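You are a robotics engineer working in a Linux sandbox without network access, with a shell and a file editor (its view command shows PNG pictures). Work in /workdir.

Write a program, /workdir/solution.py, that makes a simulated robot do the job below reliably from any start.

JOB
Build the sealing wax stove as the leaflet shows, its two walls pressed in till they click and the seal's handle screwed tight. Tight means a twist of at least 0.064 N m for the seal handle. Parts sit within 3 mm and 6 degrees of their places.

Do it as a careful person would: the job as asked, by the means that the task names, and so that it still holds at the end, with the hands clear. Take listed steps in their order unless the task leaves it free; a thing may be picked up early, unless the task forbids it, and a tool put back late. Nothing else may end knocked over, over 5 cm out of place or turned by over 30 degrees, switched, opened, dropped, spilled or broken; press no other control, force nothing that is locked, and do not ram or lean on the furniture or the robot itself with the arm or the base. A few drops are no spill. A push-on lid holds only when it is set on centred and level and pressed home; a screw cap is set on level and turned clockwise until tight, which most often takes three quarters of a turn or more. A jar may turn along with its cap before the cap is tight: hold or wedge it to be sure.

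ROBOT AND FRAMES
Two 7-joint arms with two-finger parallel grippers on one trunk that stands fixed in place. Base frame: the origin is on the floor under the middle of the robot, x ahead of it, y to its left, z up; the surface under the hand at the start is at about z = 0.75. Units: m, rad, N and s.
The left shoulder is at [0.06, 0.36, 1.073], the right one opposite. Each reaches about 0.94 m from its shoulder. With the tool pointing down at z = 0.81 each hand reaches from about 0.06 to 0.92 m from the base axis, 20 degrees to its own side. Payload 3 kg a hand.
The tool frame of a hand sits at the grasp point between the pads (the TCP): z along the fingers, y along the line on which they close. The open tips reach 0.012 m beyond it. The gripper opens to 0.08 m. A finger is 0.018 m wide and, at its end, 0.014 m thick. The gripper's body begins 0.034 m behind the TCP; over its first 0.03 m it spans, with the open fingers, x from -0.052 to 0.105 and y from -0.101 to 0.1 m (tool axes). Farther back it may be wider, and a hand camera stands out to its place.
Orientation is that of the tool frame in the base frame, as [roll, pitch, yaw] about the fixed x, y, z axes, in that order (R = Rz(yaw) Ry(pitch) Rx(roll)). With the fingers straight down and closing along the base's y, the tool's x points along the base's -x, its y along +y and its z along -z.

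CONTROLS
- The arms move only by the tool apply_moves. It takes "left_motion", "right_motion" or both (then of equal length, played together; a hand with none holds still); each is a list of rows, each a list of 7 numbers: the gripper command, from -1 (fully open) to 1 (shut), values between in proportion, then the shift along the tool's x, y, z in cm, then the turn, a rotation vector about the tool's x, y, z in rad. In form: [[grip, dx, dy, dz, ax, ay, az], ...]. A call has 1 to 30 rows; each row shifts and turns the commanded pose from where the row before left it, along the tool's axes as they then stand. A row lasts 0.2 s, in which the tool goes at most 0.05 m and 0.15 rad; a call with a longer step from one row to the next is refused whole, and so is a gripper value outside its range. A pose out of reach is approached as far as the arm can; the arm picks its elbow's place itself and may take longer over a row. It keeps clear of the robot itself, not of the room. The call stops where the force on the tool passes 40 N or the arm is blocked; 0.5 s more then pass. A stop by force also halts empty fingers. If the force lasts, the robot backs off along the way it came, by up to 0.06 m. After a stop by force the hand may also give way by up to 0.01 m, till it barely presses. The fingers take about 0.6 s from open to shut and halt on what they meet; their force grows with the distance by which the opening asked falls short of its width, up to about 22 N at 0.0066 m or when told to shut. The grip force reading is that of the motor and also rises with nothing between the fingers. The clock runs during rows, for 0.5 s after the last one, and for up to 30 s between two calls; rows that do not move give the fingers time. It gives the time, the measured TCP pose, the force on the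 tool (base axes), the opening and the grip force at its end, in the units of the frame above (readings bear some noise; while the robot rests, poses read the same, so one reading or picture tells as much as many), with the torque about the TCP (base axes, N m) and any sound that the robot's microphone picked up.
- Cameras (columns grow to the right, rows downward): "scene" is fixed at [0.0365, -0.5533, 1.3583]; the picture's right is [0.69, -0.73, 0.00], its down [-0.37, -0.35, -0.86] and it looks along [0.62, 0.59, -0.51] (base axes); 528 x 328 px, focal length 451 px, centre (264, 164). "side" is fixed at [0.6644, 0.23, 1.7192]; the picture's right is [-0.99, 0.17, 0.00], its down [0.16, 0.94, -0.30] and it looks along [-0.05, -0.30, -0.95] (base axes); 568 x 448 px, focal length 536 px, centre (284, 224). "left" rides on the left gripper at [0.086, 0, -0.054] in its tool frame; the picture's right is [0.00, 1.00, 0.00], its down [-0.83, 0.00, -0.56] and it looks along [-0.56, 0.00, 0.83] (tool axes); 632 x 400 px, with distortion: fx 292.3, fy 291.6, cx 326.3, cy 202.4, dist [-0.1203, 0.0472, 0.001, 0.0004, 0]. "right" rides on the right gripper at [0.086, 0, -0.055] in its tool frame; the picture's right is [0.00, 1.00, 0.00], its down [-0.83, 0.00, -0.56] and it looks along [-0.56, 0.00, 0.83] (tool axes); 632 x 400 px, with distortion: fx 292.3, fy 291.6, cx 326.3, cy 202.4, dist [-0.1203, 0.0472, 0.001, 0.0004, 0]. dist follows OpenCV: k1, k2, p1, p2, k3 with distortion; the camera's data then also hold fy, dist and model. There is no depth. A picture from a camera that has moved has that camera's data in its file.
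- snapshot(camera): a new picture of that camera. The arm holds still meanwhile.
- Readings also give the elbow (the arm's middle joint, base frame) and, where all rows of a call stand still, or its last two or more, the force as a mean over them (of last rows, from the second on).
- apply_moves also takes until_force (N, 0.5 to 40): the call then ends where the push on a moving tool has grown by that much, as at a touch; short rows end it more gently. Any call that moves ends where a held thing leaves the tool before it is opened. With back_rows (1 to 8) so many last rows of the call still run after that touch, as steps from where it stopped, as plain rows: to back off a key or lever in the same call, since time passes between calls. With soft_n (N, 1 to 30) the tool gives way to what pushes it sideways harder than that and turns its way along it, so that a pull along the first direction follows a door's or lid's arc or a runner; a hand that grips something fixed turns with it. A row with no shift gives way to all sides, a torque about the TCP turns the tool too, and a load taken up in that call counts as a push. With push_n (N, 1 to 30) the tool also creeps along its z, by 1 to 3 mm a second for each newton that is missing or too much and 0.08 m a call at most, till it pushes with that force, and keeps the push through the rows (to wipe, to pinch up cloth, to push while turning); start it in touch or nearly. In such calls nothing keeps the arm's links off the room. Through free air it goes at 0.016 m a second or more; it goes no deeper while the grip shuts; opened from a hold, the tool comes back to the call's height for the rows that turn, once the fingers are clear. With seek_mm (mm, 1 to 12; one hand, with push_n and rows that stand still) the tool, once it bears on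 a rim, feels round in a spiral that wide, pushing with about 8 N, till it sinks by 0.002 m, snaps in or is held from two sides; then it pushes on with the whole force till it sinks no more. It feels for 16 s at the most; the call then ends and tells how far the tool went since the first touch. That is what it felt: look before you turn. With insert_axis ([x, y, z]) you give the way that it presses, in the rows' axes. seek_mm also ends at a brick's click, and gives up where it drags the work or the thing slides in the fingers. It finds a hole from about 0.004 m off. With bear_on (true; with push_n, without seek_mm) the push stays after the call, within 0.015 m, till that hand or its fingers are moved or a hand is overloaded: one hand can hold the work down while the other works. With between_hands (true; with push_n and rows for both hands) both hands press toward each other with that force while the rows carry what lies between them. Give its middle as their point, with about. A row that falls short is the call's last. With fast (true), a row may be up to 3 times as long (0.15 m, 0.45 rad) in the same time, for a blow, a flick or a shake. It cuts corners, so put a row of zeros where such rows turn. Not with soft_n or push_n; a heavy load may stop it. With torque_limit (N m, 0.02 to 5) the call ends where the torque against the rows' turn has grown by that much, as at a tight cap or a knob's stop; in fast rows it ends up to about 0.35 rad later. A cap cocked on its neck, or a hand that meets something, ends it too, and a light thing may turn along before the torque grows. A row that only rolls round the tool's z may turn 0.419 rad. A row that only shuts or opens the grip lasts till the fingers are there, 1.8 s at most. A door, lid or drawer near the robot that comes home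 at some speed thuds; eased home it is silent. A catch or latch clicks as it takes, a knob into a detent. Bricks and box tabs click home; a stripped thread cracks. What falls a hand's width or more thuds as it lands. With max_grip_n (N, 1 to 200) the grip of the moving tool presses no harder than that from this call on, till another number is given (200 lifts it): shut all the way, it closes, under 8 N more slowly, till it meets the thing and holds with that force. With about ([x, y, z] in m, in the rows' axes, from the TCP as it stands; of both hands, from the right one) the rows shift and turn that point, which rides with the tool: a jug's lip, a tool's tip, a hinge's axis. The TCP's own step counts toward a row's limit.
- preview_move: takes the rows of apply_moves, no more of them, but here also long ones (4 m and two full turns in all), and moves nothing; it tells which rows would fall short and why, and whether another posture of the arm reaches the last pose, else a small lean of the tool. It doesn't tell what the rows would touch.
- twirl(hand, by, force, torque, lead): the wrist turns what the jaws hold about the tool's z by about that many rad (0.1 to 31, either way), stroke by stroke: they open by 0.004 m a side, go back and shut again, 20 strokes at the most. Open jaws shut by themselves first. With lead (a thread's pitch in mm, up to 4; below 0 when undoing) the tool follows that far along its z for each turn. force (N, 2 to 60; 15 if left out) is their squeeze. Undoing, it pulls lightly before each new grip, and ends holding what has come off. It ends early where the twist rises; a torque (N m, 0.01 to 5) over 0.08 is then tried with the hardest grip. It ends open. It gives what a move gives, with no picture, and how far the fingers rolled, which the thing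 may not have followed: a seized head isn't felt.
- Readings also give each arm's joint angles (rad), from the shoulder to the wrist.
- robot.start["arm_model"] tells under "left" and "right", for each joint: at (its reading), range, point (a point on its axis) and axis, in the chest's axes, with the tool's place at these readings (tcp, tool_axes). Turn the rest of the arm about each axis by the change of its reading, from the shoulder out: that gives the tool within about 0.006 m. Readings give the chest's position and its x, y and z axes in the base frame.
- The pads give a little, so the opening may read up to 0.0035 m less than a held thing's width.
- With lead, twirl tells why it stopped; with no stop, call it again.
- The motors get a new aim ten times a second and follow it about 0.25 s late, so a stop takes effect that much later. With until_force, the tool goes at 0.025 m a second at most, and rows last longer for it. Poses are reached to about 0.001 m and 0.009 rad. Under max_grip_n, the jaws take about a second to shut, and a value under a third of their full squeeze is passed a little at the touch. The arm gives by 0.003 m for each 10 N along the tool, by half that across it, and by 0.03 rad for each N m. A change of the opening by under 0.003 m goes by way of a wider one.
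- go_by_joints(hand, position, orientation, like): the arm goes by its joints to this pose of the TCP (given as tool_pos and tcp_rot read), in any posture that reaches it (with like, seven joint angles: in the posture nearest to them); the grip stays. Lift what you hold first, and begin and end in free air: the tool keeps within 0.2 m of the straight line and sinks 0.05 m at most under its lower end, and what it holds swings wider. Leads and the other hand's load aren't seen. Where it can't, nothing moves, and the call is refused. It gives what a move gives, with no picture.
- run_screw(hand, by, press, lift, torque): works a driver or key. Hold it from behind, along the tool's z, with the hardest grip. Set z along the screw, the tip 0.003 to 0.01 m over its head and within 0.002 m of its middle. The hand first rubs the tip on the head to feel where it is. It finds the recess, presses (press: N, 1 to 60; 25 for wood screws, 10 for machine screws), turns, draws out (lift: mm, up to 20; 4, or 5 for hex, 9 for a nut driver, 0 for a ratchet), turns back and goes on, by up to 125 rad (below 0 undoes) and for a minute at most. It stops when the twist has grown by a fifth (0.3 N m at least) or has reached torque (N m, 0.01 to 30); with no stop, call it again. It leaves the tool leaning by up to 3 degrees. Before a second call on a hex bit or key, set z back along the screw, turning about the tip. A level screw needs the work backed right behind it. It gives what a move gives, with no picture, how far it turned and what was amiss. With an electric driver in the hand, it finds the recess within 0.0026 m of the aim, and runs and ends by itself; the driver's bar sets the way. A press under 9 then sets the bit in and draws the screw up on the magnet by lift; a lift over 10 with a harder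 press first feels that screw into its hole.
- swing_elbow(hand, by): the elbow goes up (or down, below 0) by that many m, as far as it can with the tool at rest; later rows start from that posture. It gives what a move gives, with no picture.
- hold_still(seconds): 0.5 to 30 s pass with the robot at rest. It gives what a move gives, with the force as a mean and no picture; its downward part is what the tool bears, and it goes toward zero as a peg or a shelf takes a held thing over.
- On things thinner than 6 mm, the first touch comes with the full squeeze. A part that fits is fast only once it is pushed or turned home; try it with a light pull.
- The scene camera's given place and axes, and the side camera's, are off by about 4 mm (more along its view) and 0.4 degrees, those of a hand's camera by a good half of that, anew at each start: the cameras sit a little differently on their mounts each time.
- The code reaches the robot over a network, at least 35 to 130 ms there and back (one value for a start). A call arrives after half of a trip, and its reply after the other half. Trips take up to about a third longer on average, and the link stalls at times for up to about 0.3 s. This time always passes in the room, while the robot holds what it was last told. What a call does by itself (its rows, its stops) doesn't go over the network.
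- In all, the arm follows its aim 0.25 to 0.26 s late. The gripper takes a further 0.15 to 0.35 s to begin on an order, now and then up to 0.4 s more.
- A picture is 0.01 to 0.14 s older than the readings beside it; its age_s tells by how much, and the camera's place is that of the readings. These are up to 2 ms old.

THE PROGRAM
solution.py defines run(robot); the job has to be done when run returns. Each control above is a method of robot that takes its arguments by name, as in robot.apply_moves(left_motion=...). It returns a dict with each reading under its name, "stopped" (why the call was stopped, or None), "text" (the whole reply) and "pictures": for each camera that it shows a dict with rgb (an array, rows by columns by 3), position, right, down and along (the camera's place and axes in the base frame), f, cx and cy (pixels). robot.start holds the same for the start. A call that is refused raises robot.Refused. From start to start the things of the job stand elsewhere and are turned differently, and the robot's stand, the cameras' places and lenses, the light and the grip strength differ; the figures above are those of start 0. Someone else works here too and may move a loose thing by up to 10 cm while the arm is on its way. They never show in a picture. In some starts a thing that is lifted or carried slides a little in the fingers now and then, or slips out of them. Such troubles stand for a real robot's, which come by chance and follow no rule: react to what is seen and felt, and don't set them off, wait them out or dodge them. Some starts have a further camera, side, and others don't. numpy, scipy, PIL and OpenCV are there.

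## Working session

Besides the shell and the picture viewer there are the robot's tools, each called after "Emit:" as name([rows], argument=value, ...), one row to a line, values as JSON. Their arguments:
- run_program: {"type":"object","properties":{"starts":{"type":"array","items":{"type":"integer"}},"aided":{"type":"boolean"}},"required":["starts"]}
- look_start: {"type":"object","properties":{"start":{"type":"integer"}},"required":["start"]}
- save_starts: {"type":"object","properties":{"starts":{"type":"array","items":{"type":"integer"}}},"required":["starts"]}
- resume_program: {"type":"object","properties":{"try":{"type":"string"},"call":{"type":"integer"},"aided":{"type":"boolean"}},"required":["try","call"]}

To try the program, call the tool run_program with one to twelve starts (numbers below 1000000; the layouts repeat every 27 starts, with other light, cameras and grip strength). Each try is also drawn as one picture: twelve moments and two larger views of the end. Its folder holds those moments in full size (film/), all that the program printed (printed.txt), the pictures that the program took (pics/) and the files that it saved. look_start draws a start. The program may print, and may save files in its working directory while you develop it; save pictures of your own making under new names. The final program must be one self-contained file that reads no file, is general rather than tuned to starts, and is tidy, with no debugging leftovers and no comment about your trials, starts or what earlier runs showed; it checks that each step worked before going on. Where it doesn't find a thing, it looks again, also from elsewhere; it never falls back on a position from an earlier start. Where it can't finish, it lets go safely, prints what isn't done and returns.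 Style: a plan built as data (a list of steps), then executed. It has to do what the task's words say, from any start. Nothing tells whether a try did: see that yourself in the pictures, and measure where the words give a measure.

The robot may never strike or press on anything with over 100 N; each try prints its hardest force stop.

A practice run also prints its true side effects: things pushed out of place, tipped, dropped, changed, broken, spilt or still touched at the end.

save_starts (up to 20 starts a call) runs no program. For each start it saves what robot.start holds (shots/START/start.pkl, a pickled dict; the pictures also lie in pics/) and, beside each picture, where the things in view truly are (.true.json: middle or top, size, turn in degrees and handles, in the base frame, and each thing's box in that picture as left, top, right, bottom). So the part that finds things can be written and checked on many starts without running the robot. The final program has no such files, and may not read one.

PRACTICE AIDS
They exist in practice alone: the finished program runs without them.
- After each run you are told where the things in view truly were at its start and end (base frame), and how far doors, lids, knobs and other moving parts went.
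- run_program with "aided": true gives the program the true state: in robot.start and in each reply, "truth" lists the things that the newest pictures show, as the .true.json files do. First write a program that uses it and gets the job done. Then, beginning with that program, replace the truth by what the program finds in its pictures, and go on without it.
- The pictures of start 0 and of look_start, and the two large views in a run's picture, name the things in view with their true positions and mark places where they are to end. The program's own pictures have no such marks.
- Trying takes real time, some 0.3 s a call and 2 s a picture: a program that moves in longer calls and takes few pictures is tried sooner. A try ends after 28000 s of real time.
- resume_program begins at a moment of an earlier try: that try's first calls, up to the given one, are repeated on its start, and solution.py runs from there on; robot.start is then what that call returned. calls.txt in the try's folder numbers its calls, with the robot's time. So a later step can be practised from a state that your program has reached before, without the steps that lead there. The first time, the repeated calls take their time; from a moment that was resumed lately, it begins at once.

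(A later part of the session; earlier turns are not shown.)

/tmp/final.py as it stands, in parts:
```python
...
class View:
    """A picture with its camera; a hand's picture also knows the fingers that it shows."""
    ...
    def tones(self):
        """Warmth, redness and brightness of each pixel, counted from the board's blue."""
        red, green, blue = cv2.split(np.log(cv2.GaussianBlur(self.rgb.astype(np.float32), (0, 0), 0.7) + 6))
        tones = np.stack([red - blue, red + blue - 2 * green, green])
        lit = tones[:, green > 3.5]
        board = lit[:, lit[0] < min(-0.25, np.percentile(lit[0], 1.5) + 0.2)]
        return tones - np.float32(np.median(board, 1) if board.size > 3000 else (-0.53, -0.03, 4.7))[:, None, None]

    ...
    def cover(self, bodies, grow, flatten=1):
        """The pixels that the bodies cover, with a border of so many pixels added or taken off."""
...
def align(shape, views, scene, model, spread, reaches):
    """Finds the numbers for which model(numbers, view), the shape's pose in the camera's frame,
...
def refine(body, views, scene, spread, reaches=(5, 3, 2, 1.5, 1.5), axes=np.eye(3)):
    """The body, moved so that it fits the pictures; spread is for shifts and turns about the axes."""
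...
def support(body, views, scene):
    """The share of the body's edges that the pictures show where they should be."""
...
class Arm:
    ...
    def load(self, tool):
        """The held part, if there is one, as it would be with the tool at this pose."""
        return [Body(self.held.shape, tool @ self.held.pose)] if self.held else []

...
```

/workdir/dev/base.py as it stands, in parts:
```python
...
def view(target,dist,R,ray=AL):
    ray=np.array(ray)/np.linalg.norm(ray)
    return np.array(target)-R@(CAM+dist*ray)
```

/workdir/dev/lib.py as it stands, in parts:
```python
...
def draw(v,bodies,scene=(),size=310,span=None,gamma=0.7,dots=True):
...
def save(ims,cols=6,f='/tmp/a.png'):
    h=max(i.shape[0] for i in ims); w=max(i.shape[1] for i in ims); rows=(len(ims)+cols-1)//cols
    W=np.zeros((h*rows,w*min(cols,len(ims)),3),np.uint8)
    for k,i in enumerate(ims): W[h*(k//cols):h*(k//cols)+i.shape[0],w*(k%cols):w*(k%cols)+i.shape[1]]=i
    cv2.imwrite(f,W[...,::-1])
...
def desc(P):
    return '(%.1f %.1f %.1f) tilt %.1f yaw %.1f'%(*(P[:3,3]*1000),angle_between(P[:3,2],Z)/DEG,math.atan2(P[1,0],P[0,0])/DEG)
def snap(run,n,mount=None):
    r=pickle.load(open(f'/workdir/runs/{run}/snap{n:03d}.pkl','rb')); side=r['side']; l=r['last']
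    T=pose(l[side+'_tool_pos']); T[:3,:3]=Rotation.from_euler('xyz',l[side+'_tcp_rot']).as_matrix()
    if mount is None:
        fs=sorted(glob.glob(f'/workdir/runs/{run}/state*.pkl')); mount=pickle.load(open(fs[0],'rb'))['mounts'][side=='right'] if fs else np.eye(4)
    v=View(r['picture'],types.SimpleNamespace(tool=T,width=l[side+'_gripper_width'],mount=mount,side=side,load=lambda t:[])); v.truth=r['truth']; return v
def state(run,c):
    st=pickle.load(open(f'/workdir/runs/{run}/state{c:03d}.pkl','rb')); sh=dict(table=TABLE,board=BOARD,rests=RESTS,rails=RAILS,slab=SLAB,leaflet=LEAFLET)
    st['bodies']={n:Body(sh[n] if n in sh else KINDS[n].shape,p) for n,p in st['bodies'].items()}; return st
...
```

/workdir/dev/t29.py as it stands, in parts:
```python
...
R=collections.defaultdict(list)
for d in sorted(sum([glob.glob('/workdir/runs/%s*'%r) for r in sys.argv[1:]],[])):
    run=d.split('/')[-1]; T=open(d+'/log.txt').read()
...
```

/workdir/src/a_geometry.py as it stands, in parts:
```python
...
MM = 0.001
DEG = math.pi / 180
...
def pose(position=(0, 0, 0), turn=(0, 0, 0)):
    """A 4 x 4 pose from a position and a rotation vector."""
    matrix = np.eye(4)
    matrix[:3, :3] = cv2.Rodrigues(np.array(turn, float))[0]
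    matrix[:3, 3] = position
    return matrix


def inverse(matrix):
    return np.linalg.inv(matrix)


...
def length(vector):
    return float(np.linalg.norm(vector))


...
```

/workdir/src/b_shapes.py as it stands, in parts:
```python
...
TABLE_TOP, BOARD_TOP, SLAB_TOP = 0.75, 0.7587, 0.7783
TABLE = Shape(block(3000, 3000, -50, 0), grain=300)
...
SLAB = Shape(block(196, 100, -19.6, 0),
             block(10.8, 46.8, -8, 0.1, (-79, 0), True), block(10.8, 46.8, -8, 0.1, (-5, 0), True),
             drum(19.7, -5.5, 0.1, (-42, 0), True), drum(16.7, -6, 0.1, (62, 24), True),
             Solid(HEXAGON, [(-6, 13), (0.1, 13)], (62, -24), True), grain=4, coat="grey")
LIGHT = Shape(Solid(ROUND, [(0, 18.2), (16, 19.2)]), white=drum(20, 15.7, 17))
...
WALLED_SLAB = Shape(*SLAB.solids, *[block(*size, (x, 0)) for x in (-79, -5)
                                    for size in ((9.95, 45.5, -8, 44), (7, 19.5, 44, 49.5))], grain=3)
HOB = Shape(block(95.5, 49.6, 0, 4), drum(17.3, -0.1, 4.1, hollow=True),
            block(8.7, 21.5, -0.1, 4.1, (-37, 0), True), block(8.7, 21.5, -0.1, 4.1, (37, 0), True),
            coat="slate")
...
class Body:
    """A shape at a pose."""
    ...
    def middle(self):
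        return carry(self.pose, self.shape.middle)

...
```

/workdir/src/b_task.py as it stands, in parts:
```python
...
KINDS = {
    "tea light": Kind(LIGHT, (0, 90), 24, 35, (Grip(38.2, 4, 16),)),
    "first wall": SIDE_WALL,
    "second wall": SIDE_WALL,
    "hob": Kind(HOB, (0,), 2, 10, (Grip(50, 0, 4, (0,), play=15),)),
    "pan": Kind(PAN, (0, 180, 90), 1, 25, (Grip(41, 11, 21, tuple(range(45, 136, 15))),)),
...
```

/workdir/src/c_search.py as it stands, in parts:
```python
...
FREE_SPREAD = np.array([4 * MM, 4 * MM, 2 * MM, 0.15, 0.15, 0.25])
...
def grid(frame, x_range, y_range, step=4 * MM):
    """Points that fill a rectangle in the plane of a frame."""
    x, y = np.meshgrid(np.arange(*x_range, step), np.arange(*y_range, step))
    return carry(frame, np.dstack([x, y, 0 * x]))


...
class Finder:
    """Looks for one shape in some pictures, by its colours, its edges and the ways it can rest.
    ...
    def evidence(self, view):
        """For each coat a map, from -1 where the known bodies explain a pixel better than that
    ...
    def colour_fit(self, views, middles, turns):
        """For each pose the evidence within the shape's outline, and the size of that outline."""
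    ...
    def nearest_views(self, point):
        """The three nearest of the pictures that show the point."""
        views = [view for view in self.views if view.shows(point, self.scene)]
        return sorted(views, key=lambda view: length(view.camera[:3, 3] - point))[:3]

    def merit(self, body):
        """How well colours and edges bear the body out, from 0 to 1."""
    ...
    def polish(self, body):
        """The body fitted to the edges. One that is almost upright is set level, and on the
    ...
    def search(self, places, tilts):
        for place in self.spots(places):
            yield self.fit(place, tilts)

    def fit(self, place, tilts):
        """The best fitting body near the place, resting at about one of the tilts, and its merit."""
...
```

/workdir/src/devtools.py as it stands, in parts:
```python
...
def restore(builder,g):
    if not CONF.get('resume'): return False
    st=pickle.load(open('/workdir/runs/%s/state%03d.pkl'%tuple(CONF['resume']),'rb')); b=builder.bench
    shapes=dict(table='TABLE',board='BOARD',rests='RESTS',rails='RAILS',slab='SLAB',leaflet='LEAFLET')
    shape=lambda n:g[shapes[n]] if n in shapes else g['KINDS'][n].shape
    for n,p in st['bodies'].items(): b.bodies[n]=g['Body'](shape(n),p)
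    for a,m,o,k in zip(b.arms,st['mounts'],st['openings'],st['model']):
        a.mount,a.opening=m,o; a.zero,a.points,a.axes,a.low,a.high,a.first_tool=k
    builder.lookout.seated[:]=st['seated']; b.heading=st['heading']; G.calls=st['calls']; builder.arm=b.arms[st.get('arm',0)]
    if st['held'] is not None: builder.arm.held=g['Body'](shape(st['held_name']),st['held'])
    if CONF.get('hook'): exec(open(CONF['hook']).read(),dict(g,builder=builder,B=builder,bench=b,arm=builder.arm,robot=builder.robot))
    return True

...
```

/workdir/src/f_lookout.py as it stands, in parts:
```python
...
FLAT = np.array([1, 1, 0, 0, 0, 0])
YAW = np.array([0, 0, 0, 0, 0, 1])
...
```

```bash
cd /workdir && sed -n '/STATE tea light/,$p' runs/022_start27/log.txt | cut -c1-190 | head -50
```

```text
  80.6 c42 s13 STATE tea light call 42 cpu 40
  92.2 c49 s15   candidate tea light 0.81 (614.8 -253.9 760.1) T0.0 y132.1
  92.2 c49 s15     TRUTH tea light err [ 0.8 -0.9  1.1] tilt 0/0 yaw 132/112.0
  92.2 c49 s15 PICK tea light right cost 0.5 (614.8 -253.9 780.1) T180.0 y-167.9 w38 (698.4 -84.1 792.8) T180.0 y178.6 
  97.1 c53 s16   still there tea light 0.67 [0.2 0.4 0. ]
  99.2 c54 s16    > apply r {'until_force': 4}   z780.1 F [0.3, 0.2, -0.2] M [0.02, -0.02, 0.02] w53.8
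 101.0 c55 s16    > apply r {'max_grip_n': 15}   z780.2 F [-0.4, -0.2, -0.3] M [-0.01, 0.01, -0.01] w36.9
 105.6 c59 s17   load [0.11 0.44] moved [-0.6  0.3  6. ] [ 0.3  0.8 -2.4]
 105.6 c59 s17     TRUTH tea light err [ 1.7 -0.2  0.2] tilt 1/0 yaw 121/98.0
 105.6 c59 s17   slab 0.78 (657.4 -94.4 778.3) T0.0 y-166.6
 110.2 c60 s17    > apply r {'until_force': 5}  row 16: the held thing left the tool z813.8 F [0.3, -0.5, 0.3] M [0.01, 0.0, -0.01] w22.1
 112.9 c62 s17 TROUBLE the tea light met something above its seat
 112.9 c62 s17 STATE tea light call 62 cpu 45
 119.0 c68 s19   candidate tea light -0.0 (697.8 -85.8 750.1) T0.2 y118.2
 119.0 c68 s19   candidate tea light 0.0 None
 119.0 c68 s19   candidate tea light 0.0 None
 119.0 c68 s19   candidate tea light 0.0 None
 125.7 c74 s21   candidate tea light -0.0 (697.8 -85.8 750.1) T0.2 y118.2
 125.7 c74 s21   candidate tea light 0.36 (572.7 353.5 765.7) T66.9 y17.1
 125.7 c74 s21   candidate tea light 0.0 None
 125.7 c74 s21   candidate tea light 0.0 None
 130.9 c77 s22   candidate tea light -0.01 (573.0 355.1 766.2) T66.1 y19.8
 130.9 c77 s22   candidate tea light 0.3 (839.4 360.3 768.6) T85.3 y96.3
 130.9 c77 s22   candidate tea light 0.21 (466.2 290.3 769.8) T86.6 y-138.3
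 140.5 c83 s24   candidate tea light -0.01 (573.6 355.8 766.3) T70.9 y11.0
 140.5 c83 s24   candidate tea light -0.0 (663.3 -473.0 750.9) T2.8 y-39.8
 140.5 c83 s24   candidate tea light 0.29 (910.2 274.2 756.3) T25.5 y-113.6
 140.5 c83 s24   candidate tea light -0.0 (655.9 -470.7 749.6) T1.0 y59.2
 167.2 c100 s29   candidate tea light 0.48 (916.0 -285.0 769.2) T91.8 y-10.4
 167.2 c100 s29   candidate tea light 0.2 (558.8 28.0 778.4) T99.4 y49.8
 167.2 c100 s29   candidate tea light 0.3 (889.1 239.5 755.2) T33.5 y-167.8
 180.2 c106 s31   candidate tea light 0.41 (915.5 -284.8 769.2) T98.2 y-17.3
 180.2 c106 s31   candidate tea light 0.38 (909.5 -284.6 769.9) T93.6 y-25.3
 180.2 c106 s31   candidate tea light 0.0 None
 189.6 c112 s33   candidate tea light 0.28 (915.8 -284.7 769.4) T98.8 y-17.6
 189.6 c112 s33   candidate tea light 0.23 (914.6 -288.0 765.4) T67.6 y-130.3
 189.6 c112 s33   candidate tea light 0.15 (724.1 356.1 764.9) T77.4 y26.5
 204.2 c119 s35   candidate tea light -0.01 (891.0 240.6 755.9) T35.5 y-167.7
 204.2 c119 s35   candidate tea light -0.0 (525.8 -552.5 750.2) T2.7 y28.5
 204.2 c119 s35   candidate tea light 0.22 (904.0 102.4 761.9) T46.1 y127.1
 204.2 c119 s35   candidate tea light 0.29 (878.4 375.4 772.0) T123.8 y-11.8
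 217.9 c125 s37   candidate tea light -0.01 (887.6 239.6 758.3) T35.8 y-167.7
 217.9 c125 s37   candidate tea light -0.01 (636.7 358.1 763.8) T59.0 y-73.6
 217.9 c125 s37   candidate tea light 0.03 (766.3 363.1 762.1) T58.5 y-42.6
 217.9 c125 s37   candidate tea light 0.0 (840.6 398.8 768.8) T92.0 y11.2
 235.6 c132 s39   candidate tea light -0.02 (559.5 27.9 777.7) T103.1 y48.3
 235.6 c132 s39   candidate tea light 0.36 (705.9 355.6 766.6) T61.7 y-52.0
 235.6 c132 s39   candidate tea light 0.1 (657.4 350.0 759.1) T42.7 y-44.1
 235.6 c132 s39   candidate tea light 0.0 None
 245.1 c138 s41   candidate tea light -0.02 (559.5 27.9 777.7) T103.1 y48.3
```

```bash
cd /workdir && cat > dev/t27.py <<'E'
from lib import *
ims=[]
for run,c,snaps,name in (('022_start36',168,(42,43),'hob'),('022_start45',180,(46,47),'hob'),('022_start49',178,(46,47),'hob')):
    B=state(run,c)['bodies']; views=[snap(run,n) for n in snaps]; scene=[b for k,b in B.items() if k!=name]
    f=Finder(KINDS[name].shape,views,scene); b=f.polish(B[name])
    ev,size=f.colour_fit(views,b.middle[None],b.pose[None,:3,:3])
    print(run,'merit',f.merit(b),'spill',f.spill,'ev',ev/(size+.02),'support',support(b,views,scene),len(f.nearest_views(b.middle)))
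    v=views[0]; ims.append(draw(v,[b],scene,size=330))
    e=f.evidence(v)[...,0]; keep=v.rgb; v.rgb=np.dstack([(e*127+128).astype(np.uint8)]*3); ims.append(draw(v,[b],scene,size=330,dots=False,gamma=1)); v.rgb=keep
    m=v.cover([b],-1); print(np.percentile(v.tones[:,m],(20,50,80),axis=1).T.round(2))
save(ims,4)
E
cd dev && python t27.py
```

```text
022_start36 merit 0.0 spill 0.0039287417862278575 ev [-0.04] support 0.5729918175956168 2
[[ 0.5   0.52  0.6 ]
 [ 0.04  0.08  0.1 ]
 [-0.65 -0.4  -0.12]]
022_start45 merit 0.07173573682168348 spill 0.006380690323154143 ev [0.01] support 0.6092214269508547 2
[[ 0.51  0.53  0.61]
 [ 0.04  0.07  0.09]
 [-0.66 -0.49 -0.27]]
022_start49 merit 0.0 spill 0.005854379969524884 ev [-0.16] support 0.5700335042065795 2
[[ 0.51  0.53  0.62]
 [ 0.05  0.08  0.09]
 [-0.55 -0.34 -0.17]]
```

View /tmp/a.png

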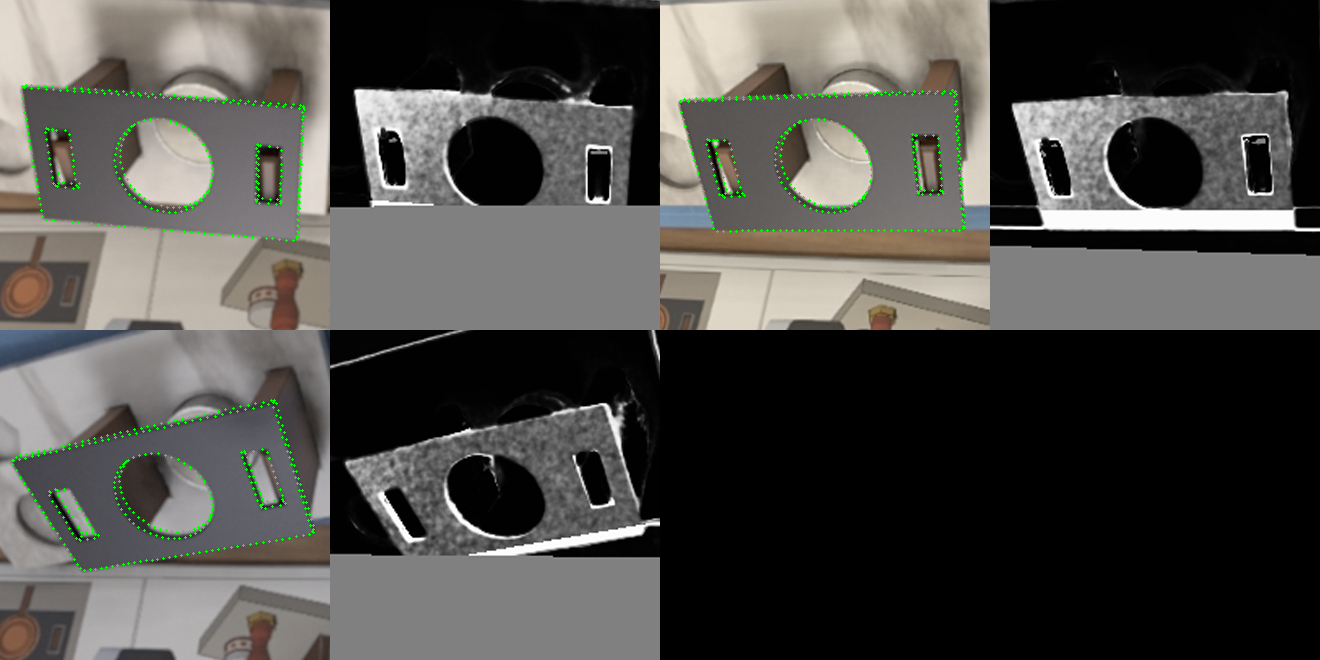

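```bash
cd /workdir && cat > dev/t28.py <<'E'
"""edge-only comb for the light over the slab: seated light as the unknown; empty slab for false positives"""
from lib import *
import re,devtools; devtools.G.quiet=True
def edge_merit(self,body):
    return support(body,self.nearest_views(body.middle),self.scene)
Finder.merit=edge_merit
for d in sorted(sum([glob.glob('/workdir/runs/%s*'%r) for r in sys.argv[1:]],[])):
    run=d.split('/')[-1]; L=open(d+'/log.txt').read()
    m=re.search(r'c(\d+) s(\d+) VERIFY tea light share (\S+)',L)
    if not m or not glob.glob(d+'/state%03d.pkl'%int(m.group(1))): continue
    c,n=int(m.group(1)),int(m.group(2)); B=state(run,c)['bodies']; true=B['tea light']
    scene=[b for k,b in B.items() if k!='tea light']; out=[]
    for views in ([snap(run,n-1),snap(run,n)],[snap(run,6),snap(run,7),snap(run,8)]):
        f=Finder(LIGHT,views,scene); t=time.time()
        res=[f.fit(p,(0,)) for p in grid(B['slab'].pose,(-0.075,0.08),(-0.025,0.03),0.025).reshape(-1,3)]
        good=[m for b,m in res if b and length(b.middle-true.middle)<3*MM]; bad=sorted([(m,desc(inverse(B['slab'].pose)@b.pose)) for b,m in res if b and length(b.middle-true.middle)>=3*MM])
        out.append('good %s bad %.2f %s t%.0f'%(np.round(good,2),*bad[-1],time.time()-t))
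    print(run,m.group(3),' | '.join(out),flush=True)
E
cd dev && timeout 570 python t28.py 021
```

```text
021_start28 0.60 good [0.44 0.41 0.42 0.44 0.45 0.43] bad 0.55 (73.5 0.6 15.3) tilt 65.6 yaw 149.0 t27 | good [] bad 0.29 (-74.8 -42.0 12.3) tilt 56.8 yaw 161.7 t32
021_start35 0.57 good [0.45 0.41 0.39 0.44 0.44 0.45 0.43] bad 0.47 (91.1 -19.5 3.4) tilt 29.8 yaw -97.2 t23 | good [] bad 0.37 (-77.7 12.0 17.6) tilt 76.1 yaw 68.8 t28
021_start39 0.69 good [] bad 0.63 (94.3 -21.0 0.3) tilt 29.1 yaw 143.2 t20 | good [] bad 0.39 (93.7 -24.8 3.4) tilt 37.5 yaw -78.8 t28
021_start44 0.55 good [0.48 0.42 0.39 0.44 0.43] bad 0.57 (72.9 -12.6 16.0) tilt 64.6 yaw -12.0 t22 | good [] bad 0.40 (-59.8 42.1 12.1) tilt 58.1 yaw -16.7 t26
021_start46 0.61 good [0.52 0.51 0.5  0.52] bad 0.52 (-27.9 42.1 8.3) tilt 47.0 yaw -149.0 t18 | good [] bad 0.44 (-23.5 41.1 13.3) tilt 57.1 yaw 9.0 t27
021_start47 0.56 good [0.47 0.47 0.46 0.45 0.46] bad 0.61 (72.0 -35.7 16.5) tilt 63.1 yaw -50.4 t21 | good [] bad 0.37 (-51.6 41.0 14.8) tilt 58.2 yaw 33.0 t26
021_start48 0.65 good [0.52 0.49 0.5  0.51 0.52] bad 0.60 (72.5 -35.3 15.0) tilt 62.8 yaw 68.9 t20 | good [] bad 0.41 (-60.8 43.4 9.2) tilt 57.6 yaw 126.8 t25
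021_start53 0.66 good [0.45 0.46 0.46 0.46] bad 0.60 (71.4 -35.7 17.4) tilt 62.8 yaw -77.8 t18 | good [] bad 0.39 (40.4 -35.5 19.3) tilt 94.2 yaw -176.3 t24
```

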